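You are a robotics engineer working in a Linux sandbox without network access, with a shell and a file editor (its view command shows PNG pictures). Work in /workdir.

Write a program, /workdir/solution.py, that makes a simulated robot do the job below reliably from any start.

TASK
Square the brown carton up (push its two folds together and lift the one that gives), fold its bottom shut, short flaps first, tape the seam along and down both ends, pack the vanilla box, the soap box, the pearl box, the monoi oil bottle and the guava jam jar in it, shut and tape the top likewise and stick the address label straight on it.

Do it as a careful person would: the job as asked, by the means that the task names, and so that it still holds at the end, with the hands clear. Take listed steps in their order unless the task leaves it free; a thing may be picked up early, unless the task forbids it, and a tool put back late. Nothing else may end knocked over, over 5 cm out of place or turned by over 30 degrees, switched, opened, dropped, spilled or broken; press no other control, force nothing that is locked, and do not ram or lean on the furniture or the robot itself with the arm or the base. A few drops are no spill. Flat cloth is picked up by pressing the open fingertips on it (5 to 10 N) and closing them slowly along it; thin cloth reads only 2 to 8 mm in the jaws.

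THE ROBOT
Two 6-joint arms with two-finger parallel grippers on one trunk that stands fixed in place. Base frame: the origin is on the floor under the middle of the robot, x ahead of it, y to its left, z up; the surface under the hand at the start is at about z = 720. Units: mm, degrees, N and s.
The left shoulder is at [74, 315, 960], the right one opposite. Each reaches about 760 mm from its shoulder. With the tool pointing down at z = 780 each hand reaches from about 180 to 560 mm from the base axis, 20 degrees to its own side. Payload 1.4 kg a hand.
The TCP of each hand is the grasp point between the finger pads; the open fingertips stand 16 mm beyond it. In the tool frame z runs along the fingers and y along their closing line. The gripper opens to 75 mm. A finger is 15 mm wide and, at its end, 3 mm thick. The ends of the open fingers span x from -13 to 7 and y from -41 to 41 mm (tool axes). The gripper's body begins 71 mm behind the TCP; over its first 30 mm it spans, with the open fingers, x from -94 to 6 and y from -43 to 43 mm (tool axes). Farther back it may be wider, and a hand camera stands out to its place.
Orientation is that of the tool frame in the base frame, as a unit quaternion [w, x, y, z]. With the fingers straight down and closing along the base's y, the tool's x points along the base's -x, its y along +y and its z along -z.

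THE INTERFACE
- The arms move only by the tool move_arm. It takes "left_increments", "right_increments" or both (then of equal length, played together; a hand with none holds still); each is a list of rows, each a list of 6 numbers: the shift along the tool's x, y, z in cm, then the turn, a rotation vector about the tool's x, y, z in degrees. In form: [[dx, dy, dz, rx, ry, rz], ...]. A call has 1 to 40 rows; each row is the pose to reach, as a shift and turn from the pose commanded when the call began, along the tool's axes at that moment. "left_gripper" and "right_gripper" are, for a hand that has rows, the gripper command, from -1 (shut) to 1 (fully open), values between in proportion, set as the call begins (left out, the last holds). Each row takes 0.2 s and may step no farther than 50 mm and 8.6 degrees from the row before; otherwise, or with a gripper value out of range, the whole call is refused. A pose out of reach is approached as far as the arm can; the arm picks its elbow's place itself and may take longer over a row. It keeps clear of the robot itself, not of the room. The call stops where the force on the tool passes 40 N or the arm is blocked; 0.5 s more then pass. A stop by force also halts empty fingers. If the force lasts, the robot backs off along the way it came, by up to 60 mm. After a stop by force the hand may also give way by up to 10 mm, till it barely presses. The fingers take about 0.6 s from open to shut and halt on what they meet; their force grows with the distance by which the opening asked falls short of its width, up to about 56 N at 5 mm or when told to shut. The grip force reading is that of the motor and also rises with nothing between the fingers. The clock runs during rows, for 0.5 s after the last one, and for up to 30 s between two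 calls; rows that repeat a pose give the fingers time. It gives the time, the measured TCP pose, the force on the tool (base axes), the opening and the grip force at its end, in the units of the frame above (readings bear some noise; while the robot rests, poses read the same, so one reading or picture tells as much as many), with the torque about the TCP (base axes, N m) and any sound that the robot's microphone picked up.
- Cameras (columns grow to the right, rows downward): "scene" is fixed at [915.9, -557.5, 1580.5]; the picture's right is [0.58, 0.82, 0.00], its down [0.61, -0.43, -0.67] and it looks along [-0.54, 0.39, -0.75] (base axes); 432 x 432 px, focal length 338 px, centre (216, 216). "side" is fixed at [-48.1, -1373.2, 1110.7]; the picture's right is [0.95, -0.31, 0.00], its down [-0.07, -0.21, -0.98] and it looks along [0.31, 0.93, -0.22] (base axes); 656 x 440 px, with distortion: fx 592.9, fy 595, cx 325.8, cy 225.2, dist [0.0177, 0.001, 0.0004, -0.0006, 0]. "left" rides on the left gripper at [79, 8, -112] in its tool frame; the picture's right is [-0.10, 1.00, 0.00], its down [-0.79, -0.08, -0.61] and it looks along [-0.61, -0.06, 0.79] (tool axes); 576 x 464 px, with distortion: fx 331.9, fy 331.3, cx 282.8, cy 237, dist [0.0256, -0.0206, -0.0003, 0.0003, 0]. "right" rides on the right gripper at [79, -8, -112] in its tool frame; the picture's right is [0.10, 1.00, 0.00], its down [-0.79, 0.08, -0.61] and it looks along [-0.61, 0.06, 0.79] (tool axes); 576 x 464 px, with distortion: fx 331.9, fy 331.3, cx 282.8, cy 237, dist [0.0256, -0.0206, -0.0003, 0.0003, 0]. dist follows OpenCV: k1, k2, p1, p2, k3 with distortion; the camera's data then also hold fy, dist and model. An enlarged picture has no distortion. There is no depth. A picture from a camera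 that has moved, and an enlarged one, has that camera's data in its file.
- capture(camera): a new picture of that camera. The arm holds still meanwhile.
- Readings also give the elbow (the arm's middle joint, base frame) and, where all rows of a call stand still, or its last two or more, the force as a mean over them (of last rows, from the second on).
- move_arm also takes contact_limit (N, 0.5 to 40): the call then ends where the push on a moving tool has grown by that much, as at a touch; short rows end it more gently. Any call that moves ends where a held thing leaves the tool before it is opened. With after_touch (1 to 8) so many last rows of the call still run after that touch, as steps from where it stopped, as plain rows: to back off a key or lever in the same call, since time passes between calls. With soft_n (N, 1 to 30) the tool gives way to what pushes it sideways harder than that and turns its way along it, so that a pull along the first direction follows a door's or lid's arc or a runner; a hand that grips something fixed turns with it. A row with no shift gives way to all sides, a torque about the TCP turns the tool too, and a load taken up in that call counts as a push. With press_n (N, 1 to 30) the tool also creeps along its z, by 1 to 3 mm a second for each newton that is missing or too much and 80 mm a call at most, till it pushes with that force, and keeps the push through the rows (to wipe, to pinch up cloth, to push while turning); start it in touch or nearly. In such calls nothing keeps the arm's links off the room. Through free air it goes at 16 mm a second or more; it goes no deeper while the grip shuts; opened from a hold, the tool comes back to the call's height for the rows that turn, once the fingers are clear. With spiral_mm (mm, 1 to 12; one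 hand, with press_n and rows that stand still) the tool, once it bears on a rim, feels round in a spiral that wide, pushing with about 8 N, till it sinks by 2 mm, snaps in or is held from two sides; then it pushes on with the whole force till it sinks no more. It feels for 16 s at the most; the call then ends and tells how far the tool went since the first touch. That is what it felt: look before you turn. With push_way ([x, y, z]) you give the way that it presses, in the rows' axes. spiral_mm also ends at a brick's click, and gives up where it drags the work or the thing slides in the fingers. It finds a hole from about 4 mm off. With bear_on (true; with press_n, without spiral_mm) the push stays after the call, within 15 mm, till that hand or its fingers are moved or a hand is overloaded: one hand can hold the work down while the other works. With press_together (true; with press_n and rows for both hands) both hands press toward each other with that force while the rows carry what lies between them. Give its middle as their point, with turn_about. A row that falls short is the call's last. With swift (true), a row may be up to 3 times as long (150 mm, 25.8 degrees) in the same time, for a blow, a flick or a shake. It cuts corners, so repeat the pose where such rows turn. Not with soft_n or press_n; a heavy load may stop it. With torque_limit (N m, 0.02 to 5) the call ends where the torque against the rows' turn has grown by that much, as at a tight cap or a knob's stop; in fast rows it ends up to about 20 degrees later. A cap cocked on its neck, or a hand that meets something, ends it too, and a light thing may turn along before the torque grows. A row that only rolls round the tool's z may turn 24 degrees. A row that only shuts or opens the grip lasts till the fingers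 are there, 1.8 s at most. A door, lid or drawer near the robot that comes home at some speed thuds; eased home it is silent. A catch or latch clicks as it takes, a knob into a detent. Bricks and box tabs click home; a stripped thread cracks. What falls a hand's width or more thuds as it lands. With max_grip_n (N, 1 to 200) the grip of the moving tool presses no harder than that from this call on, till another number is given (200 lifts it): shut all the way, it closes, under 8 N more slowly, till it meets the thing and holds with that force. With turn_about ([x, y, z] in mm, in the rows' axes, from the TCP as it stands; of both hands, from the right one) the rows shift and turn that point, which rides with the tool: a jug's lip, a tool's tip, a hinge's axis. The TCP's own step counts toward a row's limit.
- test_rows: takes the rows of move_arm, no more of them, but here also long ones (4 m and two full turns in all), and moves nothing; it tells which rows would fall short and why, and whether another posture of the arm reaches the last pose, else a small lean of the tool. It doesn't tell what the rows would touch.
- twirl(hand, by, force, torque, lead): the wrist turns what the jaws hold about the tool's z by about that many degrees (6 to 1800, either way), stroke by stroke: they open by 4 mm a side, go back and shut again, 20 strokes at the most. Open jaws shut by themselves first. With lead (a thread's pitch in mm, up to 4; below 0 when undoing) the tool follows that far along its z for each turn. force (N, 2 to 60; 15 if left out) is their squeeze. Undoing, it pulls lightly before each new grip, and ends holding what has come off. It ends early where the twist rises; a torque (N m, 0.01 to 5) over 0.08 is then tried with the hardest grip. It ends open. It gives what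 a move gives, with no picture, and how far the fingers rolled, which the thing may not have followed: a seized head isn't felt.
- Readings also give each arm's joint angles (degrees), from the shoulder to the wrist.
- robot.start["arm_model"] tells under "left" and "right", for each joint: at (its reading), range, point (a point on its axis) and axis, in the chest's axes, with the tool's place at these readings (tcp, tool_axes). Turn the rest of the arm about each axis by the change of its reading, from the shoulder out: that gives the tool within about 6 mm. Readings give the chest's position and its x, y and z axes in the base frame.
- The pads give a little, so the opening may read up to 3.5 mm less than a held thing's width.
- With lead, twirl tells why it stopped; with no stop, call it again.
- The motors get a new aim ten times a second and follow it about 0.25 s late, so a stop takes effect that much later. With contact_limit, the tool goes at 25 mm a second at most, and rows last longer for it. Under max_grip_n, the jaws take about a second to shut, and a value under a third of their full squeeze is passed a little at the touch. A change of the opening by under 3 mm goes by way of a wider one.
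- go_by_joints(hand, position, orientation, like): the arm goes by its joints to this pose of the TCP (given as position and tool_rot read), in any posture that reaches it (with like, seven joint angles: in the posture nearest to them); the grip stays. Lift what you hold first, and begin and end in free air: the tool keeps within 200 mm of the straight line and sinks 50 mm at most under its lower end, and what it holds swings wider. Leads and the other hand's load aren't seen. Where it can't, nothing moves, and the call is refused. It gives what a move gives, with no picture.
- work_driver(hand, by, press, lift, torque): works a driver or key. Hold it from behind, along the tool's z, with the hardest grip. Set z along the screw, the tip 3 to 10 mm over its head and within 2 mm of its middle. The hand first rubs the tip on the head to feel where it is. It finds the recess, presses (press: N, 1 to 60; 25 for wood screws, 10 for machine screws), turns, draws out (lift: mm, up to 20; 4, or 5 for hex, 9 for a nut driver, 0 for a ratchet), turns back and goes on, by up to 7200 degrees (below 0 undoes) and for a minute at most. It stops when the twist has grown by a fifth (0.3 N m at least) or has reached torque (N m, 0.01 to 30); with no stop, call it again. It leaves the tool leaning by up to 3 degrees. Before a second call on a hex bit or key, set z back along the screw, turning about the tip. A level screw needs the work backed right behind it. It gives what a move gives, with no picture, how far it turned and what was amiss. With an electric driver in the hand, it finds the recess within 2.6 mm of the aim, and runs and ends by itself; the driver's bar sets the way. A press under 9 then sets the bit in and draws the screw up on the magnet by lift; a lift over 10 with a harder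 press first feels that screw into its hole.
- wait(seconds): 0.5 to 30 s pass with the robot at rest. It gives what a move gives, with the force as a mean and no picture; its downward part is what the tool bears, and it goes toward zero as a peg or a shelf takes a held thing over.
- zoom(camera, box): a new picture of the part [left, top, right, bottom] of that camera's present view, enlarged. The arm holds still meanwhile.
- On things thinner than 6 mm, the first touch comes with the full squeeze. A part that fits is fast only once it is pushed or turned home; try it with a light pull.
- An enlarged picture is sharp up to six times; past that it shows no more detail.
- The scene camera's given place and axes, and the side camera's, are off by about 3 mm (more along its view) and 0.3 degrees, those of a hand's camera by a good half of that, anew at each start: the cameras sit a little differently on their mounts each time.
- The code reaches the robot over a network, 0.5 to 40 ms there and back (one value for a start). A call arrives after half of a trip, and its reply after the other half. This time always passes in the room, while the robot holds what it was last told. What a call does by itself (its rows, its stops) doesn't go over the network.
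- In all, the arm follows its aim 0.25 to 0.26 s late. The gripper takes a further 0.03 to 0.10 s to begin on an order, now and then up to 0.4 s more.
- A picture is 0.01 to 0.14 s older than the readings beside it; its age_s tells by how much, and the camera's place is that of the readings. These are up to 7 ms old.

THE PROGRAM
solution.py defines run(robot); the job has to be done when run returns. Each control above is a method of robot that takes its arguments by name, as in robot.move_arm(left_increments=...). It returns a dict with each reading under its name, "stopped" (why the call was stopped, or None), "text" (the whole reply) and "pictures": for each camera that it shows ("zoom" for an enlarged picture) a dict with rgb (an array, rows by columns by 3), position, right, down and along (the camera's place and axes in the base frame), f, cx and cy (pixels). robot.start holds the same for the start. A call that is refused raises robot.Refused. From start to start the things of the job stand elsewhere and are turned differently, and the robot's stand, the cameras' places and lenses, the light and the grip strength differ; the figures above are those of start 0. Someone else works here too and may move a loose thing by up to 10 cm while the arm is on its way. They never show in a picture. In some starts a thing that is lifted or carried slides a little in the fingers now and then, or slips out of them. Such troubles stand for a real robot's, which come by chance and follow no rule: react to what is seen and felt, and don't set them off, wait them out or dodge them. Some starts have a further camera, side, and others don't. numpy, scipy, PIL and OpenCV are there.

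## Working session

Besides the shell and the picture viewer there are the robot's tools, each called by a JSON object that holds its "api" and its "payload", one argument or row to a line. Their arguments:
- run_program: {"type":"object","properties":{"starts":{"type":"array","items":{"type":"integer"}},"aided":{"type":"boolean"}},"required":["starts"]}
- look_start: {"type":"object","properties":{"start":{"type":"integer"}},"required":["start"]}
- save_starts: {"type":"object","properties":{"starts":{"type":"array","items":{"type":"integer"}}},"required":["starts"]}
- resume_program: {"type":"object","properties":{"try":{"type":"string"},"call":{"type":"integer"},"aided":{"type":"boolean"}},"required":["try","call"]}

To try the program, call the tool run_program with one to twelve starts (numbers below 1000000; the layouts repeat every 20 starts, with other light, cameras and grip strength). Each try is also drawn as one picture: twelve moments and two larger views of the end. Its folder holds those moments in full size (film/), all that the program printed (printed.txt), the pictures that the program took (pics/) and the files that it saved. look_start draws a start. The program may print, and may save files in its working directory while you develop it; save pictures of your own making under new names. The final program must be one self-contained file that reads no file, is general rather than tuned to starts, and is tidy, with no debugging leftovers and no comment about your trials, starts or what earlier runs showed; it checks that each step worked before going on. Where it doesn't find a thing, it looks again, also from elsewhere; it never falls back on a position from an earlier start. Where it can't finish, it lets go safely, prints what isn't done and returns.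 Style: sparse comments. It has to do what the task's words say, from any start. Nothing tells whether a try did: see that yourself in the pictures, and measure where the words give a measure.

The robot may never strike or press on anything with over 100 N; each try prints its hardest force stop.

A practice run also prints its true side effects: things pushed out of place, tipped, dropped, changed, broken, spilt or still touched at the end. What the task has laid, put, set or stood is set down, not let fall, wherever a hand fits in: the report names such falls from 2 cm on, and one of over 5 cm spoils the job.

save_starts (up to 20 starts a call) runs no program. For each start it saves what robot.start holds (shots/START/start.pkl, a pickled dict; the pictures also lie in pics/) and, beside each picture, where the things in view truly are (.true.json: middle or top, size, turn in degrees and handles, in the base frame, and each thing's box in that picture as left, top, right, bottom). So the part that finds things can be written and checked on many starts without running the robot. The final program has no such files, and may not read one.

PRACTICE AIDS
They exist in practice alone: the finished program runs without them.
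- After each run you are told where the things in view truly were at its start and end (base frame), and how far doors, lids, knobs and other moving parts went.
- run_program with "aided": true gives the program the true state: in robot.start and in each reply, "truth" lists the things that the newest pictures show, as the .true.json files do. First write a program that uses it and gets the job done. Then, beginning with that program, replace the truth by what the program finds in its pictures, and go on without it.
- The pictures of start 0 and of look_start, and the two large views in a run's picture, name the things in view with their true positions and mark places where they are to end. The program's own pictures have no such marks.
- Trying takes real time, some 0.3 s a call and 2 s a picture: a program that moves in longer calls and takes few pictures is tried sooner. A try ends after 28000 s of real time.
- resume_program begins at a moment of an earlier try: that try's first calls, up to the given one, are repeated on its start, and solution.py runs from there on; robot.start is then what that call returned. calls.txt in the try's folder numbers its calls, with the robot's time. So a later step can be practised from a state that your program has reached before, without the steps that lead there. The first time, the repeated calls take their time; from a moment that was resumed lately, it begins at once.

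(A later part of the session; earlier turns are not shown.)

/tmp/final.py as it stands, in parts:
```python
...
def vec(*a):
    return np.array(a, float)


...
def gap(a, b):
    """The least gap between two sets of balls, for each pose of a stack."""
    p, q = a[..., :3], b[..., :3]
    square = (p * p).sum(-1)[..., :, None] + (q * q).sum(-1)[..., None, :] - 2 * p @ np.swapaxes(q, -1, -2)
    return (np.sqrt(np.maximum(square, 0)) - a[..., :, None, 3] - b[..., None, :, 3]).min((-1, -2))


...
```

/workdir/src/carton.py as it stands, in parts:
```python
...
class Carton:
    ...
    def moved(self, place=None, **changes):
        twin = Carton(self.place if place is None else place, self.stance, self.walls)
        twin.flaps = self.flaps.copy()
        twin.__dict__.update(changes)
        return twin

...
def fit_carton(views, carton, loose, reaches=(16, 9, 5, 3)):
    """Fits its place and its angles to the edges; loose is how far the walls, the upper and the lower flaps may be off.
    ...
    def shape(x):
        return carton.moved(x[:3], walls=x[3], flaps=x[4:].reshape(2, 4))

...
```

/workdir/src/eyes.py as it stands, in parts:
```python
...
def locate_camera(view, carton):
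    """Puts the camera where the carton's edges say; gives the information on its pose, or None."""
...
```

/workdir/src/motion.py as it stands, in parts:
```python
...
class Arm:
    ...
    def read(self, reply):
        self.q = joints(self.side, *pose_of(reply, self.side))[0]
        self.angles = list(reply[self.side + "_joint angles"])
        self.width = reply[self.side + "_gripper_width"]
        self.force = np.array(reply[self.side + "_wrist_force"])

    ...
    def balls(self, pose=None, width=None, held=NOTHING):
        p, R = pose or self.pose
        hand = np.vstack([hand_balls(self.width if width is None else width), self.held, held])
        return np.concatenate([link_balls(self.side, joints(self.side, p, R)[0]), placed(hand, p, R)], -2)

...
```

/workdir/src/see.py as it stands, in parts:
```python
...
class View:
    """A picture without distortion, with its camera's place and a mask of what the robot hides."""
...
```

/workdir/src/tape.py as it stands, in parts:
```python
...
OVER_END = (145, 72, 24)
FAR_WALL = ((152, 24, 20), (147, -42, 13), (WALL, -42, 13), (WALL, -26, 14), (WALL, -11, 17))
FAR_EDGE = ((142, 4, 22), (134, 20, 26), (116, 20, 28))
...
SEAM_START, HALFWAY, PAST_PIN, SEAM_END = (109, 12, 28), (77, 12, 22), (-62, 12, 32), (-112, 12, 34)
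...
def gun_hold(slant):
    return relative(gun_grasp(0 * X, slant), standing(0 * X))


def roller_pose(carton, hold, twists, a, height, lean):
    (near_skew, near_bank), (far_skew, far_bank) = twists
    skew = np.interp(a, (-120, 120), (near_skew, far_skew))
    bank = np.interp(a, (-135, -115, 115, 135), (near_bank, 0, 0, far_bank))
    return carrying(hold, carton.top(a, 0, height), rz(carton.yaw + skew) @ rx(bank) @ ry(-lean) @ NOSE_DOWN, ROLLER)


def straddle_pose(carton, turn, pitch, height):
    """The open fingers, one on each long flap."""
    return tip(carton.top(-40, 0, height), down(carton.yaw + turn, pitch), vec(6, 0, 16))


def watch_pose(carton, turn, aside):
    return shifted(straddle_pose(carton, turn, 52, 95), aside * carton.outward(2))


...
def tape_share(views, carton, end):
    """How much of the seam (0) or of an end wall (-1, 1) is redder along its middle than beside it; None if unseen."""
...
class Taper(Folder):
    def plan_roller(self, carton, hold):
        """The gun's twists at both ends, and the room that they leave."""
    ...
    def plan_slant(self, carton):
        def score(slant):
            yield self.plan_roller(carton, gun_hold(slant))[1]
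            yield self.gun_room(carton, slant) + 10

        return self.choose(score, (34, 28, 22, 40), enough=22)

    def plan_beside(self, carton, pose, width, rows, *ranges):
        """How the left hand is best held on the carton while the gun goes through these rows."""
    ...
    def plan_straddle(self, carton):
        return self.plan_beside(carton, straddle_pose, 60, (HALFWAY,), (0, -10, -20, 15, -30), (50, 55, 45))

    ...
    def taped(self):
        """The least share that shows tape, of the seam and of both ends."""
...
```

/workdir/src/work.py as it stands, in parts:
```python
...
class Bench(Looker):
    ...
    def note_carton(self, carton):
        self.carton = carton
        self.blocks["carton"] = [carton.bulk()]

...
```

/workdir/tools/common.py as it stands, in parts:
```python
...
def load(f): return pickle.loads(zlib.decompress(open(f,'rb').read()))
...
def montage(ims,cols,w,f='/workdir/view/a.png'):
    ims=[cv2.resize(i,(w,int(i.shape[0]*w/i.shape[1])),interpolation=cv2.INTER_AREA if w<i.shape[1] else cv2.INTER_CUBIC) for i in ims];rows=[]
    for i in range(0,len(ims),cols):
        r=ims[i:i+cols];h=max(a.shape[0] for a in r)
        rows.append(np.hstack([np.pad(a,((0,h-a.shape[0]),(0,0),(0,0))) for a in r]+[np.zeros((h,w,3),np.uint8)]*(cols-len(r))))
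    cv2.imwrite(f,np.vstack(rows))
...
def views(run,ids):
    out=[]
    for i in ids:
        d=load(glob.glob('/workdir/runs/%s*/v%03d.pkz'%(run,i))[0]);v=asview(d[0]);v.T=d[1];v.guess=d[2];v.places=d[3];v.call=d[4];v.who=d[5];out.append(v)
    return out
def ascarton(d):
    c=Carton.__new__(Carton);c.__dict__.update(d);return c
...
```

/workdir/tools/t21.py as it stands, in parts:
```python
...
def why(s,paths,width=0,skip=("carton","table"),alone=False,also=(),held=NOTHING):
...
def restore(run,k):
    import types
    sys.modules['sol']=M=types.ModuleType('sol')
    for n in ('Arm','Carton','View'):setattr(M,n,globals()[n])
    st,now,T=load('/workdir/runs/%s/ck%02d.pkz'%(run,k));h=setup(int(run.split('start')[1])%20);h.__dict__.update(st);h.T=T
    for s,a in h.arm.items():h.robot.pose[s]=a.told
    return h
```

```bash
cd /workdir; ls runs/083_start218/pics | grep png | tr '\n' ' ' | cut -c1-2600; echo; cat runs/083_start218/pics/$(ls runs/083_start218/pics | grep json | tail -1); echo; cat tools/common.py; cat tools/t63.py; for d in runs/07[89]_* runs/08[02]_*; do echo ${d#runs/} $(grep -o "brow=[^ ]*" $d/log.txt | tail -1 | cut -d, -f4) : $(sed -n '/ label$/,$p' $d/log.txt | grep -o "addr=[^ ]*" | cut -d, -f4 | tr '\n' ' ') $(sed -n '/ label$/,$p' $d/log.txt | grep -m1 plan_label | cut -d' ' -f5,6) $(grep -o -m1 "addr=[^ ]*" $d/log.txt | cut -d, -f4) $(sed -n '/ label$/,$p' $d/log.txt | grep -m1 "find label" | cut -c13-40); done
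```

```text
000_left.png 000_right.png 000_scene.png 000_side.png 003_zoom.png 004_zoom.png 005_zoom.png 008_left.png 010_left.png 013_left.png 015_left.png 018_left.png 020_left.png 023_left.png 027_right.png 029_right.png 032_right.png 034_right.png 037_right.png 039_right.png 041_right.png 044_zoom.png 046_left.png 049_left.png 051_zoom.png 054_right.png 056_right.png 058_zoom.png 062_zoom.png 063_left.png 064_right.png 095_zoom.png 099_zoom.png 100_left.png 101_right.png 120_zoom.png 125_zoom.png 126_left.png 127_right.png 148_zoom.png 149_left.png 150_right.png 153_zoom.png 154_right.png 165_zoom.png 166_right.png 169_zoom.png 170_left.png 171_right.png 185_zoom.png 186_left.png 187_right.png 190_zoom.png 191_right.png 202_zoom.png 203_right.png 207_zoom.png 208_right.png 209_left.png 233_right.png 245_zoom.png 246_left.png 247_left.png 264_zoom.png 266_right.png 267_zoom.png 269_right.png 282_zoom.png 283_left.png 284_left.png 328_zoom.png 331_right.png 332_zoom.png 334_right.png 346_zoom.png 347_left.png 348_left.png 367_zoom.png 370_right.png 371_zoom.png 373_right.png 385_zoom.png 386_left.png 387_left.png 402_zoom.png 404_right.png 405_zoom.png 407_right.png 420_zoom.png 421_left.png 422_left.png 438_zoom.png 440_right.png 441_zoom.png 443_right.png 456_zoom.png 457_left.png 458_left.png 472_zoom.png 473_left.png 474_right.png 487_right.png 498_zoom.png 499_left.png 500_left.png 510_right.png 523_zoom.png 524_left.png 525_left.png 553_zoom.png 555_right.png 556_zoom.png 

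{"position": [937.9, -175.7, 1737.5], "right": [0.3037, 0.9528, 0.0], "down": [0.805, -0.2566, -0.5349], "along": [-0.5096, 0.1625, -0.8449], "f": 1103.5, "cx": 327.4, "cy": 172.1, "age_s": 0.1}
import pickle,json,glob,sys,os,zlib,time
for _f in 'core body motion see carton eyes things work fold tape pack job'.split():
    if os.path.exists(f'/workdir/src/{_f}.py'): exec(compile(open(f'/workdir/src/{_f}.py').read(),_f+'.py','exec'))
STEPS=[s for _,ss in STAGES for s in ss]
np.set_printoptions(precision=1,suppress=True,linewidth=200)
def start(s): return pickle.load(open(f'/workdir/shots/{s}/start.pkl','rb'))
def truth(s):
    T={}
    for c in ['scene','left','right','side']:
        f=f'/workdir/shots/{s}/pics/000_{c}.true.json'
        if os.path.exists(f):
            for t in json.load(open(f))['things']: T.setdefault(t['name'],t)
    return T
def flat(T):
    if 'brown carton' in T: t=T['brown carton'];return vec(*t['centre'][:2],t['yaw']+90)
    t=T['brown carton back wall'];a=t['axis'];yaw=np.degrees(np.arctan2(-a[1],-a[0]))
    return vec(*(vec(*t['centre'])+rz(yaw)@vec(0,170,-10))[:2],yaw)
def load(f): return pickle.loads(zlib.decompress(open(f,'rb').read()))
def asview(d):
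    v=View.__new__(View);v.__dict__.update(d);v.maps={};return v
def montage(ims,cols,w,f='/workdir/view/a.png'):
    ims=[cv2.resize(i,(w,int(i.shape[0]*w/i.shape[1])),interpolation=cv2.INTER_AREA if w<i.shape[1] else cv2.INTER_CUBIC) for i in ims];rows=[]
    for i in range(0,len(ims),cols):
        r=ims[i:i+cols];h=max(a.shape[0] for a in r)
        rows.append(np.hstack([np.pad(a,((0,h-a.shape[0]),(0,0),(0,0))) for a in r]+[np.zeros((h,w,3),np.uint8)]*(cols-len(r))))
    cv2.imwrite(f,np.vstack(rows))
def draw(v,blocks=None,text='',only=None):
    im=v.rgb[:,:,::-1].copy();im[v.clear==0]=im[v.clear==0]*.6+[70,0,70]
    if blocks is not None:
        e=Edges(v,blocks,only).match(5)
        for u,o,h in zip(e.uv,e.outer,e.hits(2.5)): cv2.circle(im,(int(u[0]*8),int(u[1]*8)),12,((0,255,0) if h else (0,0,255)) if o else ((255,255,0) if h else (255,0,255)),-1,cv2.LINE_AA,3)
    cv2.putText(im,text,(4,22),0,.7,(0,255,255),2);return im
GUNS={0:(424,-371,10),1:(374,-421,10),5:(435,-401,17)}
def trueplace(T,name):
    t=T.get({'label':'address label','tape gun':'blue tape gun'}.get(name,name))
    return None if t is None else vec(*t['centre'][:2],t['yaw']+90*(name=='label'))
def drawthing(im,v,name,place,col=(0,255,255)):
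    for sh,pts in KINDS[name].parts: cv2.polylines(im,[cv2.convexHull(np.int32(8*v.project(stood(pts+TABLE*Z,place[None])[0])))],True,col,1,cv2.LINE_AA,3)
def views(run,ids):
    out=[]
    for i in ids:
        d=load(glob.glob('/workdir/runs/%s*/v%03d.pkz'%(run,i))[0]);v=asview(d[0]);v.T=d[1];v.guess=d[2];v.places=d[3];v.call=d[4];v.who=d[5];out.append(v)
    return out
def ascarton(d):
    c=Carton.__new__(Carton);c.__dict__.update(d);return c
def trueflaps(T,c):
    out=np.full(4,np.nan)
    for n,t in T.items():
        if n.endswith('flap') and t['pivot'][2]>c.centre[2]+20:
            d=vec(*t['pivot'])-c.centre;out[np.argmax([unit(d*[1,1,0])@c.outward(k) for k in range(4)])]=t['now']
    return out
def groups(run):
    V=views(run,sorted(int(f[-7:-4]) for f in glob.glob('/workdir/runs/%s*/v*.pkz'%run)));G=[]
    for v in V:
        if 'see_carton' not in v.who or 'look' in v.who: continue
        if v.name=='scene':G.append([v])
        elif G:G[-1].append(v)
    return G
exec(open('/workdir/tools/common.py').read())
ims=[]
for p in sys.argv[2:]:
  for d in sorted(glob.glob('/workdir/runs/%s*'%p)):
    run=os.path.basename(d)
    ids=sorted(int(f[-7:-4]) for f in glob.glob(d+'/v*.pkz'))
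    V=[]
    for i in ids:
        dd=load(d+'/v%03d.pkz'%i)
        if 'taped' in dd[5] and 'see_carton' not in dd[5]:
            v=asview(dd[0]);v.T=dd[1];v.guess=dd[2];v.who=dd[5];V.append(v)
    for a,b in zip(V[::2],V[1::2]):
        c=ascarton(b.guess); end=int(sys.argv[1]); v=a if end<0 else b
        B,H=np.meshgrid(np.arange(-50,50,.5),np.arange(10,-75,-.5))
        P=c.top(end*(WALL-12),0,0)+B[...,None]*(rz(c.yaw)@Y)+H[...,None]*Z
        im=cv2.remap(v.rgb[:,:,::-1].copy(),np.float32(v.project(P)),None,cv2.INTER_CUBIC)
        im=np.uint8(np.clip(im*(140/np.median(im[40:,:,2])),0,255))
        for h in (0,30,50): cv2.line(im,(0,20+2*h),(20,20+2*h),(255,255,0),1)
        cv2.putText(im,run[9:]+c.stance[0],(4,164),0,.5,(0,255,255),1); ims.append(im)
montage(ims,8,200)
078_start80 -171 : -90
078_start81 -167 : -92 -79 -79 -79 -79 -79 -79 -78 ['-12', '90'] -90 [520.7 244.7 -0.1] 0.45 v[
078_start82 -171 : -101 -83 -83 -84 -83 -82 -82 ['0', '90'] -99 [536.6 423.4 -10.3] 0.47 v[
078_start83 179 : -107 -91 -91 -93 -93 -93 -92 ['0', '90'] -106 [700.5 335.3 -16.4] 0.49 v[
078_start84 -177 : -93 -91 -91 -90 -91 -91 ['-12', '90'] -90 [664. 247.7 -0. ] 0.60 v[
078_start85 -166 : -91 -76 -79 -78 -78 ['0', '90'] -91 [530.8 363.6 -0.8] 0.51 v[
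078_start86 -172 : -94 -82 -82 -82 -82 -81 -81 -81 ['0', '90'] -94 [667.5 335.5 -4.1] 0.52 v[
078_start88 178 : -92 -91 -91 -91 -91 -92 -91 -91 ['0', '90'] -92 [765.9 370.8 -2.4] 0.44 v[
078_start89 -167 : -90
078_start92 -178 : -83 -87 -87 -88 -88 -88 -88 -88 -88 ['0', '90'] -82 [671. 389.1 7.6] 0.50 v[
078_start94 -172 : -94 -86 -86 -86 -86 -86 -87 -87 -87 ['-12', '90'] -90 [567.4 395.3 -0.2] 0.58 v[
078_start95 165 : -81 -104 -104 -104 -104 -104 ['0', '90'] -82 [589. 425.4 8.3] 0.53 v[
079_start100 -172 : -93 -86 -86 -86 -86 -86 ['-12', '90'] -90 [566.7 297.8 -0.8] 0.53 v[
079_start101 -168 : -89 -76 -76 -76 -76 -76 ['0', '90'] -90 [516.3 243. -0.4] 0.55 v[
079_start102 -172 : -99 -82 -83 -83 -82 -82 ['0', '90'] -99 [533.6 421.7 -9.4] 0.53 v[
079_start103 162 : -107 -109 -109 -110 -109 -109 -109 ['0', '90'] -106 [700.6 335.1 -16.4] 0.56 v[
079_start104 165 : -90
079_start105 -168 : -91 -77 -78 -77 -77 -77 ['0', '90'] -91 [537.6 363.3 -1.1] 0.48 v[
079_start106 -171 : -93 -80 -80 -79 -79 -78 -78 ['0', '90'] -94 [669.4 336.2 -4.5] 0.50 v[
079_start107 87 : -107
079_start108 177 : -93 -93 -94 -95 -94 -94 -94 ['0', '90'] -92 [755.2 369.4 -1.9] 0.55 v[
079_start109 -172 : -90 -83 -83 -83 -83 -83 ['0', '90'] -90 [554.2 437.4 -0.7] 0.40 v[
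079_start110 174 : -90 -95 -95 -95 -94 -94 -94 ['0', '90'] -90 [668.9 295.9 0. ] 0.46 v[
079_start111 175 : -76 -97 -97 -97 -97 -97 ['0', '90'] -75 [601.5 298.4 15.3] 0.57 v[
080_start103 178 : -106 -92 -92 -93 -91 -91 ['0', '90'] -106 [699.1 336.2 -16.1] 0.57 v[
080_start104 175 : -90 -94 -95 -94 -94 ['0', '90'] -90 [664.7 249. -0.2] 0.52 v[
080_start107 -177 : -107
080_start108 177 : -92 -92 -92 -92 -93 -93 -94 -93 -92 ['0', '90'] -92 [753.1 370.8 -2.2] 0.60 v[
080_start112 -172 : -82 -81 -83 -83 -83 -83 ['0', '90'] -82 [673.2 389. 7.5] 0.48 v[
080_start113 -172 : -101 -83 -84 -83 -83 ['0', '90'] -100 [604.7 441.3 -10.9] 0.54 v[
080_start114 -172 : -96 -88 -88 -88 -88 -88 -88 ['-12', '90'] -90 [569.4 396.3 0.5] 0.50 v[
080_start115 165 : -82 -105 -105 -105 -105 -105 ['0', '90'] -82 [590. 426.7 8.1] 0.57 v[
080_start116 168 : -112 -101 -100 -101 -100 -100 ['0', '-90'] -112 [612.9 389.9 -22.6] 0.56 v[
080_start117 -178 : -95 -95 -95 -96 -95 -95 -95 ['-12', '90'] -90 [614.6 347.4 -0.4] 0.52 v[
080_start118 168 : -123 -102 -102 -103 -103 -103 -103 ['-12', '-90'] -120 [597.8 427.8 -31.5] 0.51 v[
080_start119 -172 : -89
082_start120 -168 : -94 -80 -80 -80 -80 -81 -80 ['-12', '90'] -90 [563.1 297.8 -0.1] 0.54 v[
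082_start121 111 : -90
082_start122 166 : -101 -106 -106 -106 -106 ['0', '90'] -99 [537.5 423.3 -9.8] 0.49 v[
082_start123 -180 : -107 -93 -93 -93 -92 -92 ['0', '90'] -106 [701.3 336.6 -15.9] 0.56 v[
082_start124 -172 : -92 -84 -83 -83 -83 -83 -83 -83 ['-12', '90'] -90 [662.7 249.4 -0.3] 0.62 v[
082_start125 -167 : -94 -79 -79 -78 -78 ['-12', '90'] -91 [537.9 364.7 -1.2] 0.49 v[
082_start126 -177 : -94
082_start127 -178 : -108 -88 -89 -88 -88 -88 ['0', '90'] -107 [665.5 332.7 -17.8] 0.49 v[
082_start128 178 : -91 -92 -92 -91 -91 ['0', '90'] -92 [767.2 368. -1.1] 0.44 v[
082_start129 -173 : -91 -84 -84 -84 -83 ['0', '90'] -90 [550. 437.1 -0.1] 0.51 v[
082_start131 -168 : -73 -76 -76 -76 -75 -76 ['0', '90'] -75 [603.1 301. 15.1] 0.54 v[
082_start135 165 : -82 -105 -105 -105 -106 -105 -105 -105 -105 ['0', '90'] -82 [593.2 425. 8.4] 0.51 v[
```

View /workdir/runs/083_start218/film.png

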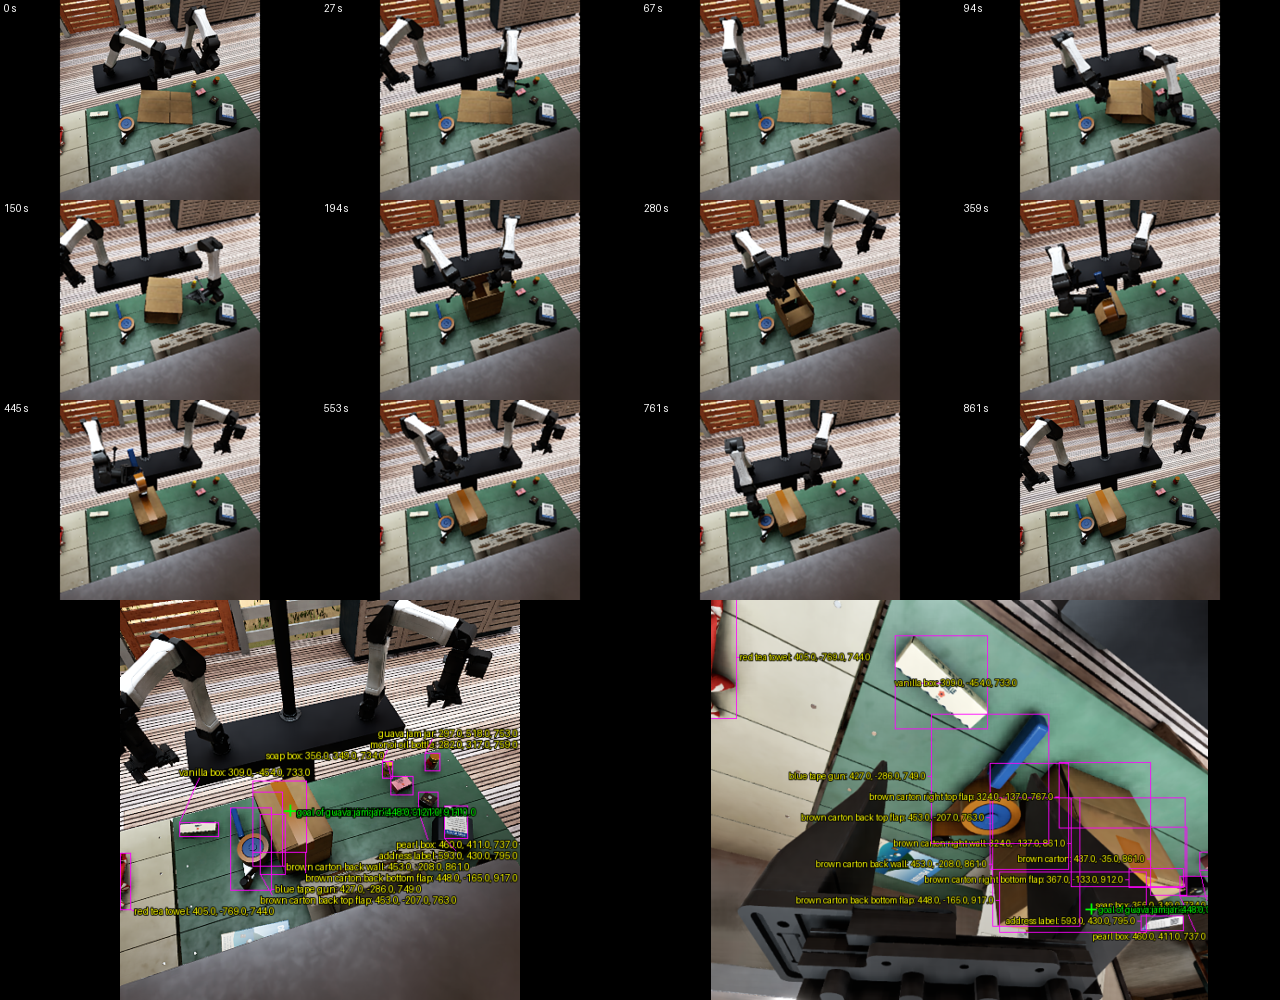

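```bash
cd /workdir && cat > tools/t71.py <<'EOF'
import sys,cv2,glob,numpy as np
exec(open('/workdir/tools/common.py').read())
ims=[]
for n in sys.argv[4:]:
    f=glob.glob('/workdir/runs/%s/pics/%03d_*.png'%(sys.argv[1],int(n)))[0];im=cv2.imread(f);cv2.putText(im,n,(4,26),0,.9,(0,255,255),2);ims.append(im)
montage(ims,int(sys.argv[2]),int(sys.argv[3]))
EOF
python3 tools/t71.py 083_start218 5 330 245 247 266 267 284 331 332 371 405 441 472 500 525 555 556; awk '{print $1,$2,$4}' runs/083_start218/calls.txt | sed -n '200,512p' | awk '{if($3=="move_arm"){n++}else{printf "%s%s@%d:%d ", (n?"m"n" ":""),$3,$1,$2; n=0}}' | sed 's/capture/cap/g'
```

```text
m2 cap@202:342 m10 zoom@213:360 cap@214:360 cap@215:361 m3 test_rows@219:364 m9 go_by_joints@229:384 m1 zoom@231:388 m1 cap@233:390 zoom@234:390 m1 cap@236:392 m11 zoom@248:413 cap@249:413 cap@250:414 m40 zoom@291:493 m1 cap@293:495 zoom@294:495 m1 cap@296:498 m11 zoom@308:521 cap@309:521 cap@310:521 m4 test_rows@315:526 m10 go_by_joints@326:546 m1 zoom@328:550 m1 cap@330:552 zoom@331:552 m1 cap@333:555 m11 zoom@345:577 cap@346:577 cap@347:577 m4 go_by_joints@352:583 m8 zoom@361:604 m1 cap@363:606 zoom@364:606 m1 cap@366:609 m11 zoom@378:631 cap@379:631 cap@380:632 m4 go_by_joints@385:637 m9 zoom@395:659 m1 cap@397:661 zoom@398:661 m1 cap@400:663 m11 zoom@412:686 cap@413:686 cap@414:686 m13 zoom@428:719 cap@429:719 cap@430:719 m8 wait@439:749 m2 cap@442:754 m9 zoom@452:772 cap@453:772 cap@454:773 m9 cap@464:793 m11 zoom@476:812 cap@477:812 cap@478:813 m4 test_rows@483:817 m2 test_rows@486:819 m2 test_rows@489:822 m2 test_rows@492:826 m10 go_by_joints@503:848 m1 zoom@505:852 m1 cap@507:854 zoom@508:854 
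```

View /workdir/view/a.png

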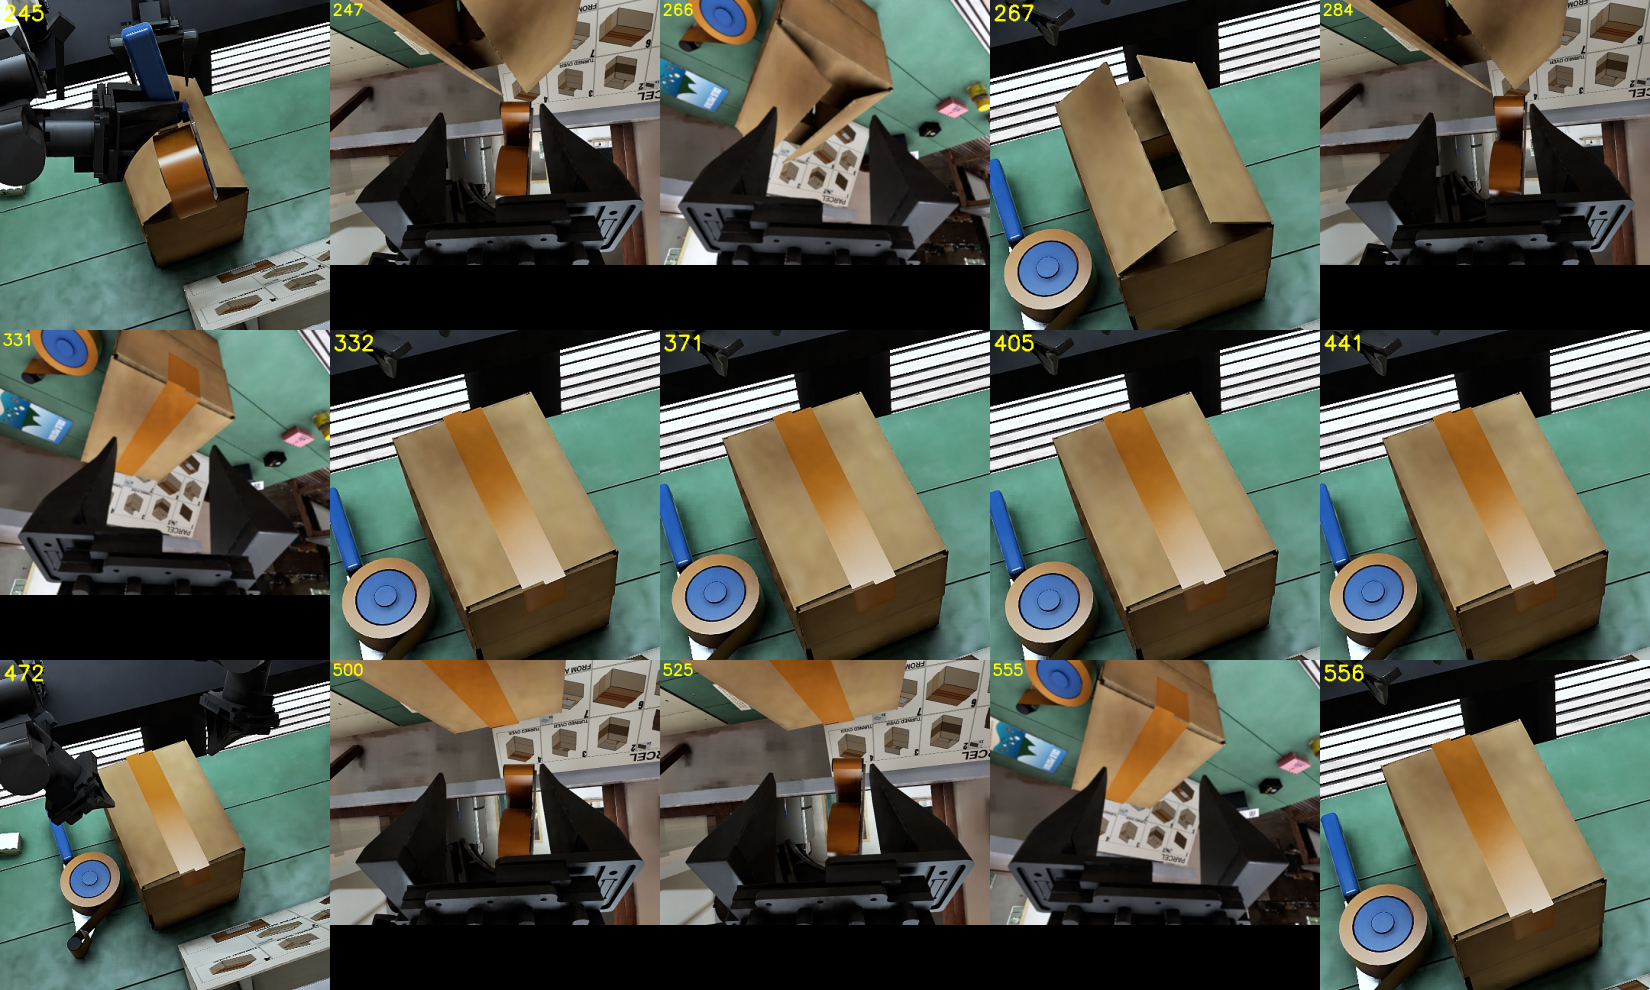

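```bash
cd /workdir && sed -n 196,214p runs/082_start128/log.txt | cut -c1-200; cat > tools/t72.py <<'EOF'
exec(open('tools/t21.py').read())
h=restore('080_start118',5)
print(h.carton.place,h.edge)
for place in (h.carton.place,(448,-121,7),(440,-110,5),(460,-135,10),(430,-140,0)):
    c=h.carton.moved(vec(*place));h.note_carton(c)
    sl=h.plan_slant(c);hold=gun_hold(sl[0][0]);tw=h.plan_roller(c,hold);st=h.plan_straddle(c)
    print(place,'slant',sl,'tw',tw,'straddle',st)
    guns=[roller_pose(c,hold,tw[0],*at) for at in (OVER_END,FAR_WALL[0])]
    for nm,p in (('watch',watch_pose(c,-15,15)),('s55',straddle_pose(c,*st[0],55)),('s0',straddle_pose(c,*st[0],0))):
        print('  ',nm,why(h,{'left':[p]},75),'gap',[int(gap(h.left.balls(p,75),h.right.balls(q,22))) for q in guns])
EOF
python3 tools/t72.py; grep -h "plan_straddle" runs/08[02]*/log.txt | sort | uniq -c | sort -k1nr | head -30 | cut -c1-80
```

```text
  choose approach/plan [(-15, 15)] 23
m210 t358 arrive/travel r e1,-1,0 F2,-1,-3 w21 T[147,-10,76 b-7] R[147,-1,72] 
m211 t360 arrive/travel l e-1,1,3 F0,0,2 T[147,-10,76 b-7] R[146,-1,72] 
  SAW v58 93/82 legs [ 462.9 -137.1    0.2] w90 54,91,70,121 2,3,0,-1 off 4 
  GUN v59 True T[148,-10,76 b-7] R[145,-8,77]
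  choose plan_straddle/plan_beside ['0', '55'] 19
m215 t363 tape/roll r e-1,-1,3 F-3,1,-6 w21 T[152,-3,25 b-7] R[151,-1,27] 
m216 t364 tape/settle r e1,0,-1 F3,-1,-3 w21 T[155,-3,21 b-7] R[152,-1,23] 
m217 t365 tape/shut_long l e1,2,3 F-2,5,-2 T[155,-3,21 b-7] R[152,-1,22] 
  ! 366.0 ['left hand out of reach, approached as far as the arm can: row 1 (row 1: the arm would meet the other arm; short by 4.0 mm and 0.0 degrees)']
m218 t366 shut_long/settle l e1,2,3 F0,2,-1 T[155,-2,21 b-7] R[152,-1,22] 
  ! 366.7 ['left hand out of reach, approached as far as the arm can: row 1 (row 1: the arm would meet the other arm; short by 7.0 mm and 1.0 degrees)']
m219 t366 shut_long/settle l e1,2,3 F0,2,-1 T[155,-2,21 b-7] R[152,-1,22] 
  ! 367.5 ['left hand out of reach, approached as far as the arm can: row 1 (row 1: the arm would meet the other arm; short by 11.0 mm and 0.0 degrees)']
  ! 367.5 ['every row is in reach']
m222 t368 tape/shut_long l e-3,-1,4 F1,0,1 T[155,-2,21 b-7] R[152,-1,22] 
m223 t369 tape/shut_long l e-5,1,-7 F1,-2,4 T[155,-2,21 b-7] R[152,-1,22] bbf=68 fbf=68
m224 t370 tape/shut_long l e-9,4,-10 F0,0,9 T[153,-2,21 b-7] R[152,-1,22] bbf=85 fbf=81
m225 t371 tape/shut_long l e-5,-1,-6 F1,0,12 L91 T[153,-2,21 b-7] R[152,-1,22] bbf=90 fbf=90 rbf=90
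[ 430.1 -107.3    4.8] 226.0
[ 430.1 -107.3    4.8] slant ((34,), np.float64(23.544346698039284)) tw ([(0, 0), (-5, 7)], np.float64(23.544346698039284)) straddle ((0, 55), np.float64(21.036274788570267))
   watch 90 reach l#0 q63,22,75,38,128,39 sp72 | 104 robot l#0 fore2 | 170 robot l#0 cam0 gap [95, 92]
   s55 63 reach l#0 q67,34,65,48,140,60 sp50 | 90 robot l#0 fore1 | 126 robot l#0 cam0 gap [56, 45]
   s0 81 robot l#0 cam0 | 90 robot l#0 fore0 | 94 reach l#0 q67,35,77,36,140,60 sp75 gap [76, 61]
(448, -121, 7) slant ((22,), np.float64(-8.183945574237367)) tw ([(0, -7), (-5, 7)], np.float64(-8.183945574237367)) straddle ((0, 55), np.float64(21.036274788570267))
   watch 64 reach l#0 q62,28,66,42,129,41 sp51 | 105 robot l#0 fore1 | 177 robot l#0 cam0 gap [78, 81]
   s55 33 reach l#0 q65,43,51,55,140,61 sp26 | 93 robot l#0 fore0 | 136 robot l#0 cam0 gap [28, 29]
   s0 63 reach l#0 q66,42,65,42,140,61 sp50 | 93 robot l#0 fore0 | 94 robot l#0 cam0 gap [36, 23]
(440, -110, 5) slant ((22,), np.float64(19.788628456971573)) tw ([(0, 0), (-5, 7)], np.float64(19.788628456971573)) straddle ((0, 55), np.float64(21.036274788570267))
   watch 84 reach l#0 q62,23,73,38,127,39 sp67 | 108 robot l#0 fore2 | 174 robot l#0 cam0 gap [93, 91]
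   s55 57 reach l#0 q66,36,63,49,139,59 sp45 | 94 robot l#0 fore1 | 131 robot l#0 cam0 gap [54, 43]
   s0 88 reach l#0 q66,36,75,36,139,59 sp70 | 88 robot l#0 cam0 | 93 robot l#0 fore0 gap [72, 55]
(460, -135, 10) slant ((22,), np.float64(-79.86570305007561)) tw ([(0, -7), (-5, 0)], np.float64(-79.86570305007561)) straddle ((-10, 55), np.float64(16.709957020978507))
   watch 35 reach l#0 q62,37,52,49,130,44 sp28 | 106 robot l#0 fore0 | 182 robot l#0 cam0 gap [48, 54]
   s55 40 reach l#0 q64,41,55,45,136,50 sp32 | 97 robot l#0 fore0 | 142 robot l#0 cam0 gap [23, 19]
   s0 69 reach l#0 q64,41,68,32,136,50 sp55 | 97 robot l#0 fore0 | 103 robot l#0 cam0 gap [20, 17]
(430, -140, 0) slant ((34,), np.float64(18.58689746677085)) tw ([(0, 0), (-5, 0)], np.float64(18.58689746677085)) straddle ((0, 55), np.float64(21.036274788570267))
   watch 75 reach l#0 q64,26,70,37,125,36 sp60 | 101 robot l#0 fore1 | 172 robot l#0 cam0 gap [84, 80]
   s55 50 reach l#0 q68,38,60,46,138,54 sp40 | 87 robot l#0 fore1 | 125 robot l#0 cam0 gap [43, 34]
   s0 80 robot l#0 cam0 | 81 reach l#0 q68,38,72,34,138,55 sp64 | 85 robot l#0 fore0 gap [63, 53]
      9   choose plan_straddle/plan_beside ['0', '55'] 23
      8   choose plan_straddle/plan_beside ['0', '55'] 22
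      5   choose plan_straddle/plan_beside ['0', '55'] 21
      4   choose plan_straddle/plan_beside ['15', '55'] 14
      3   choose plan_straddle/plan_beside ['-10', '55'] 27
      3   choose plan_straddle/plan_beside ['0', '55'] 19
      3   choose plan_straddle/plan_beside ['0', '55'] 27
      2   choose plan_straddle/plan_beside ['-10', '55'] 25
      2   choose plan_straddle/plan_beside ['0', '50'] 15
      1   choose plan_straddle/plan_beside ['-10', '50'] 15
      1   choose plan_straddle/plan_beside ['-10', '50'] 16
      1   choose plan_straddle/plan_beside ['-10', '50'] 21
      1   choose plan_straddle/plan_beside ['-10', '55'] 20
      1   choose plan_straddle/plan_beside ['-10', '55'] 22
      1   choose plan_straddle/plan_beside ['-20', '45'] 17
      1   choose plan_straddle/plan_beside ['0', '45'] 3
      1   choose plan_straddle/plan_beside ['0', '45'] 4
      1   choose plan_straddle/plan_beside ['0', '55'] 15
      1   choose plan_straddle/plan_beside ['0', '55'] 20
      1   choose plan_straddle/plan_beside ['0', '55'] 28
      1   choose plan_straddle/plan_beside ['15', '50'] 12
```

```bash
cd /workdir && grep -n "class View" -A22 src/see.py; sed -n 22,62p src/eyes.py; cat > tools/t73.py <<'EOF'
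exec(open('tools/t21.py').read())
h=restore('080_start118',5)
for stance,place in (('legs',(430,-107,5)),('legs',(448,-121,7)),('legs',(430,-140,0)),('legs',(463,-137,0)),('upright',(435,-80,10)),('upright',(456,-110,5)),('upright',(400,-55,15))):
    c=h.carton.moved(vec(*place));c.stance=stance;h.note_carton(c)
    sl=h.plan_slant(c);hold=gun_hold(sl[0][0]);tw=h.plan_roller(c,hold)
    guns=[roller_pose(c,hold,tw[0],*at) for at in (FAR_WALL[0],FAR_WALL[1],FAR_EDGE[1])]
    print(stance,place,sl[0],h.plan_straddle(c)[0])
    for pitch in (55,50,45):
        print('   ',pitch,' | '.join('%d: old %d g55 %d g0 %d'%(turn,h.plan_beside(c,straddle_pose,60,(HALFWAY,),(turn,),(pitch,))[1],gap(h.left.balls(straddle_pose(c,turn,pitch,55),75),h.right.balls(guns[0],22)),min(gap(h.left.balls(straddle_pose(c,turn,pitch,0),60),h.right.balls(q,22)) for q in guns)) for turn in (15,0,-10,-20,-30)))
EOF
python3 tools/t73.py
```

```text
25:class View:
26-    """A picture without distortion, with its camera's place and a mask of what the robot hides."""
27-
28-    def __init__(self, picture, name):
29-        self.name = name
30-        self.rgb = np.ascontiguousarray(picture["rgb"][..., :3])
31-        self.f = vec(picture["f"], picture.get("fy", picture["f"]))
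32-        self.c = vec(picture["cx"], picture["cy"]) - 0.5
33-        if picture.get("dist") is not None:
34-            K = np.array([[self.f[0], 0, self.c[0]], [0, self.f[1], self.c[1]], [0, 0, 1]])
35-            self.rgb = cv2.undistort(self.rgb, K, np.array(picture["dist"], float))
36-        self.p = np.array(picture["position"], float)
37-        self.R = Rotation.from_matrix(np.column_stack([picture[k] for k in ("right", "down", "along")])).as_matrix()
38-        self.size = vec(*self.rgb.shape[1::-1])
39-        self.clear = np.zeros(self.rgb.shape[:2], np.uint8)
40-        self.clear[4:-4, 4:-4] = 1
41-        self.maps = {}
42-
43-    def project(self, points, pose=None):
44-        p, R = pose or (self.p, self.R)
45-        d = (points - p) @ R
46-        return d[..., :2] / np.maximum(d[..., 2:], 1) * self.f + self.c
47-
            view, (p, R) = View(robot.start["pictures"][side], side), pose_of(robot.start, side)
            self.mount[side] = R.T @ (view.p - p), R.T @ view.R
            self.homes[side] = home_pose(side, max((0, 17, 35, 55), key=lambda swing: self.in_sight(side, swing) - swing / 1000))

    def in_sight(self, side, swing):
        """How much of the room in which the carton stands the scene camera sees past a resting arm."""
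        view = View(self.robot.start["pictures"]["scene"], "scene")
        view.hide_balls(self.arm[side].balls(home_pose(side, swing), 75))
        return view.at(view.clear, np.mgrid[230:561:33, -220:161:38, 730:921:38].reshape(3, -1).T).mean()

    def masked(self, view):
        for side, arm in self.arm.items():
            if side == view.name:
                p, R = arm.pose
                for shape in (HAND_SHAPES[0] + arm.width / 2 * Y, (HAND_SHAPES[0] + arm.width / 2 * Y) * [1, -1, 1], HAND_SHAPES[1]):
                    view.hide(p + shape @ R.T, 9)
                view.hide_balls(placed(arm.held, p, R))
            else:
                view.hide_balls(arm.balls())
        return view

    def zoom(self, point, radius):
        """An enlarged picture of the scene camera, about that point."""
        whole = self.scene
        half = np.clip(radius * whole.scale(point), whole.size[1] / 12, whole.size[1] / 2) * whole.size / whole.size[1]
        middle = np.clip(whole.project(point), half, whole.size - half)
        box = [int(round(v)) for v in (*(middle - half), *(middle + half))]
        view = View(self.robot.zoom(camera="scene", box=box)["pictures"]["zoom"], "scene")
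        view.p, view.R = nudged((view.p, view.R), self.scene_error)
        return self.masked(view)

    def shoot(self, side):
        arm = self.arm[side]
        view = View(self.robot.capture(camera=side)["pictures"][side], side)
        view.state = arm.q, arm.lag, self.mount[side]
        view.p, view.R = camera_pose(side, *view.state, arm.cal)
        return self.masked(view)

    def facing(self, side, point, R, distance):
        """The pose with these axes from which the hand's camera has the point just above the fingers."""
        offset, axes = self.mount[side]
legs (430, -107, 5) (34,) (0, 55)
    55 15: old -43 g55 24 g0 20 | 0: old 21 g55 43 g0 42 | -10: old 19 g55 68 g0 65 | -20: old 8 g55 93 g0 90 | -30: old -1 g55 118 g0 113
    50 15: old -49 g55 35 g0 23 | 0: old 13 g55 49 g0 43 | -10: old 19 g55 70 g0 63 | -20: old 11 g55 92 g0 85 | -30: old 2 g55 111 g0 104
    45 15: old -55 g55 48 g0 29 | 0: old 6 g55 52 g0 47 | -10: old 11 g55 68 g0 64 | -20: old 15 g55 84 g0 83 | -30: old 7 g55 101 g0 96
legs (448, -121, 7) (22,) (0, 55)
    55 15: old -73 g55 13 g0 -2 | 0: old 21 g55 29 g0 23 | -10: old 17 g55 53 g0 48 | -20: old 6 g55 78 g0 74 | -30: old -4 g55 90 g0 84
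    50 15: old -78 g55 24 g0 7 | 0: old 6 g55 27 g0 26 | -10: old 19 g55 49 g0 48 | -20: old 9 g55 72 g0 71 | -30: old 0 g55 92 g0 84
    45 15: old -83 g55 36 g0 19 | 0: old -37 g55 32 g0 29 | -10: old 11 g55 47 g0 48 | -20: old 13 g55 67 g0 68 | -30: old 5 g55 86 g0 85
legs (430, -140, 0) (34,) (0, 55)
    55 15: old -54 g55 20 g0 18 | 0: old 21 g55 34 g0 37 | -10: old 12 g55 58 g0 59 | -20: old 1 g55 83 g0 82 | -30: old -8 g55 108 g0 105
    50 15: old -62 g55 30 g0 21 | 0: old 13 g55 39 g0 38 | -10: old 14 g55 60 g0 57 | -20: old 4 g55 82 g0 78 | -30: old -3 g55 101 g0 98
    45 15: old -70 g55 43 g0 31 | 0: old 5 g55 45 g0 41 | -10: old 11 g55 59 g0 57 | -20: old 9 g55 75 g0 75 | -30: old 2 g55 91 g0 92
legs (463, -137, 0) (22,) (0, 55)
    55 15: old -58 g55 36 g0 17 | 0: old 16 g55 55 g0 48 | -10: old 5 g55 80 g0 73 | -20: old -4 g55 103 g0 98 | -30: old -14 g55 117 g0 113
    50 15: old -68 g55 49 g0 29 | 0: old 13 g55 54 g0 51 | -10: old 8 g55 75 g0 72 | -20: old 0 g55 95 g0 95 | -30: old -8 g55 113 g0 104
    45 15: old -78 g55 63 g0 42 | 0: old -33 g55 54 g0 56 | -10: old 11 g55 70 g0 74 | -20: old 4 g55 88 g0 93 | -30: old -2 g55 105 g0 96
upright (435, -80, 10) (28,) (-20, 45)
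    55 15: old 14 g55 38 g0 38 | 0: old 1 g55 51 g0 50 | -10: old -3 g55 67 g0 68 | -20: old 0 g55 88 g0 88 | -30: old 3 g55 111 g0 108
    50 15: old 7 g55 41 g0 39 | 0: old 10 g55 53 g0 51 | -10: old 3 g55 67 g0 64 | -20: old 6 g55 85 g0 82 | -30: old 6 g55 105 g0 100
    45 15: old 0 g55 48 g0 41 | 0: old 8 g55 58 g0 52 | -10: old 13 g55 69 g0 63 | -20: old 16 g55 85 g0 78 | -30: old 9 g55 98 g0 92
upright (456, -110, 5) (22,) (0, 55)
    55 15: old 14 g55 37 g0 38 | 0: old 22 g55 51 g0 51 | -10: old 12 g55 70 g0 69 | -20: old 2 g55 92 g0 90 | -30: old -7 g55 115 g0 108
    50 15: old 7 g55 41 g0 37 | 0: old 15 g55 53 g0 50 | -10: old 13 g55 70 g0 66 | -20: old 4 g55 89 g0 85 | -30: old -3 g55 108 g0 99
    45 15: old 0 g55 48 g0 40 | 0: old 8 g55 59 g0 51 | -10: old 13 g55 72 g0 65 | -20: old 7 g55 85 g0 81 | -30: old 0 g55 98 g0 91
upright (400, -55, 15) (28,) (15, 45)
    55 15: old -10 g55 34 g0 34 | 0: old -56 g55 52 g0 55 | -10: old -68 g55 66 g0 67 | -20: old -67 g55 87 g0 86 | -30: old -58 g55 109 g0 108
    50 15: old -4 g55 42 g0 41 | 0: old -47 g55 57 g0 56 | -10: old -60 g55 68 g0 67 | -20: old -61 g55 84 g0 84 | -30: old -52 g55 103 g0 100
    45 15: old 0 g55 50 g0 46 | 0: old -36 g55 61 g0 60 | -10: old -37 g55 70 g0 69 | -20: old -36 g55 83 g0 81 | -30: old -35 g55 98 g0 92
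```

```bash
cd /workdir && grep -n "^def fit_carton" -A4 src/carton.py; grep -n "^def locate_camera" -A3 src/*.py; cat > tools/t74.py <<'EOF'
# tape check pictures of final runs: the right-hand look and the zoom after it, for each taped()
exec(open('/workdir/tools/common.py').read())
def pic(f):
    d=json.load(open(f[:-3]+'json'));d['rgb']=cv2.imread(f)[:,:,::-1];return View(d,'scene' if 'zoom' in f else 'right')
ims=[]
for p in sys.argv[1:]:
  for d in sorted(glob.glob('/workdir/runs/%s*'%p)):
    F=sorted(glob.glob(d+'/pics/*.png'));N=[f.split('_')[-1][:-4] for f in F]
    for i in range(30,len(F)-2):
        if N[i:i+3]==['zoom','right','zoom'] and int(F[i+2].split('/')[-1][:3])-int(F[i+1].split('/')[-1][:3])==1 and int(F[i+1].split('/')[-1][:3])-int(F[i].split('/')[-1][:3])>1:
            a,b=pic(F[i+1]),pic(F[i+2])
            A=cv2.resize(a.rgb[:300,110:470,::-1],(240,200),interpolation=cv2.INTER_AREA);h,w=b.rgb.shape[:2];B=cv2.resize(b.rgb[:,(w-h)//2:(w+h)//2,::-1],(200,200),interpolation=cv2.INTER_AREA)
            im=np.hstack([A,B]);im=np.uint8(255*(im/255.)**.8);cv2.putText(im,d[-3:]+' '+F[i+1].split('/')[-1][:3],(4,192),0,.6,(0,255,255),2);ims.append(im)
montage(ims,4,440)
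EOF
python3 tools/t74.py 083_start21[0-79] 083_start22; cat > /tmp/t.py <<'EOF'
exec(open('/workdir/tools/common.py').read())
def pic(f):
    d=json.load(open(f[:-3]+'json'));d['rgb']=cv2.imread(f)[:,:,::-1];return View(d,'scene' if 'zoom' in f else 'right')
c=ascarton(views('082_start120',[55])[0].guess).moved(vec(448,-121,7))
for a,b in ((331,332),(370,371),(555,556)):
    a,b=pic('runs/083_start218/pics/%d_right.png'%a),pic('runs/083_start218/pics/%d_zoom.png'%b)
    for v in (a,b):
        r=locate_camera(v,c)
        print(r is not None,end=' ')
        cc=fit_carton([v],c,(1.5,1,4))[0] if 1 else c
        print(cc.place,[tape_share([v],cc,e) for e in (-1,0,1)])
EOF
python3 /tmp/t.py
```

```text
133:def fit_carton(views, carton, loose, reaches=(16, 9, 5, 3)):
134-    """Fits its place and its angles to the edges; loose is how far the walls, the upper and the lower flaps may be off.
135-
136-    Also gives the share of its outline that was found, and how uncertain its place is.
137-    """
src/eyes.py:82:def locate_camera(view, carton):
src/eyes.py-83-    """Puts the camera where the carton's edges say; gives the information on its pose, or None."""
src/eyes.py-84-    blocks, pose, x = carton.blocks(), (view.p, view.R), np.zeros(6)
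src/eyes.py-85-    hand = view.name in SIGN
True [ 448.7 -120.9    7. ] [np.float64(1.0), np.float64(1.0), None]
True [ 449.  -120.4    7.1] [None, np.float64(0.84), np.float64(1.0)]
True [ 448.6 -120.9    7. ] [np.float64(1.0), np.float64(1.0), None]
True [ 449.  -120.4    7.1] [None, np.float64(0.84), np.float64(1.0)]
True [ 448.3 -121.     7. ] [np.float64(1.0), np.float64(1.0), None]
True [ 448.2 -120.7    7. ] [None, np.float64(0.84), np.float64(1.0)]
```

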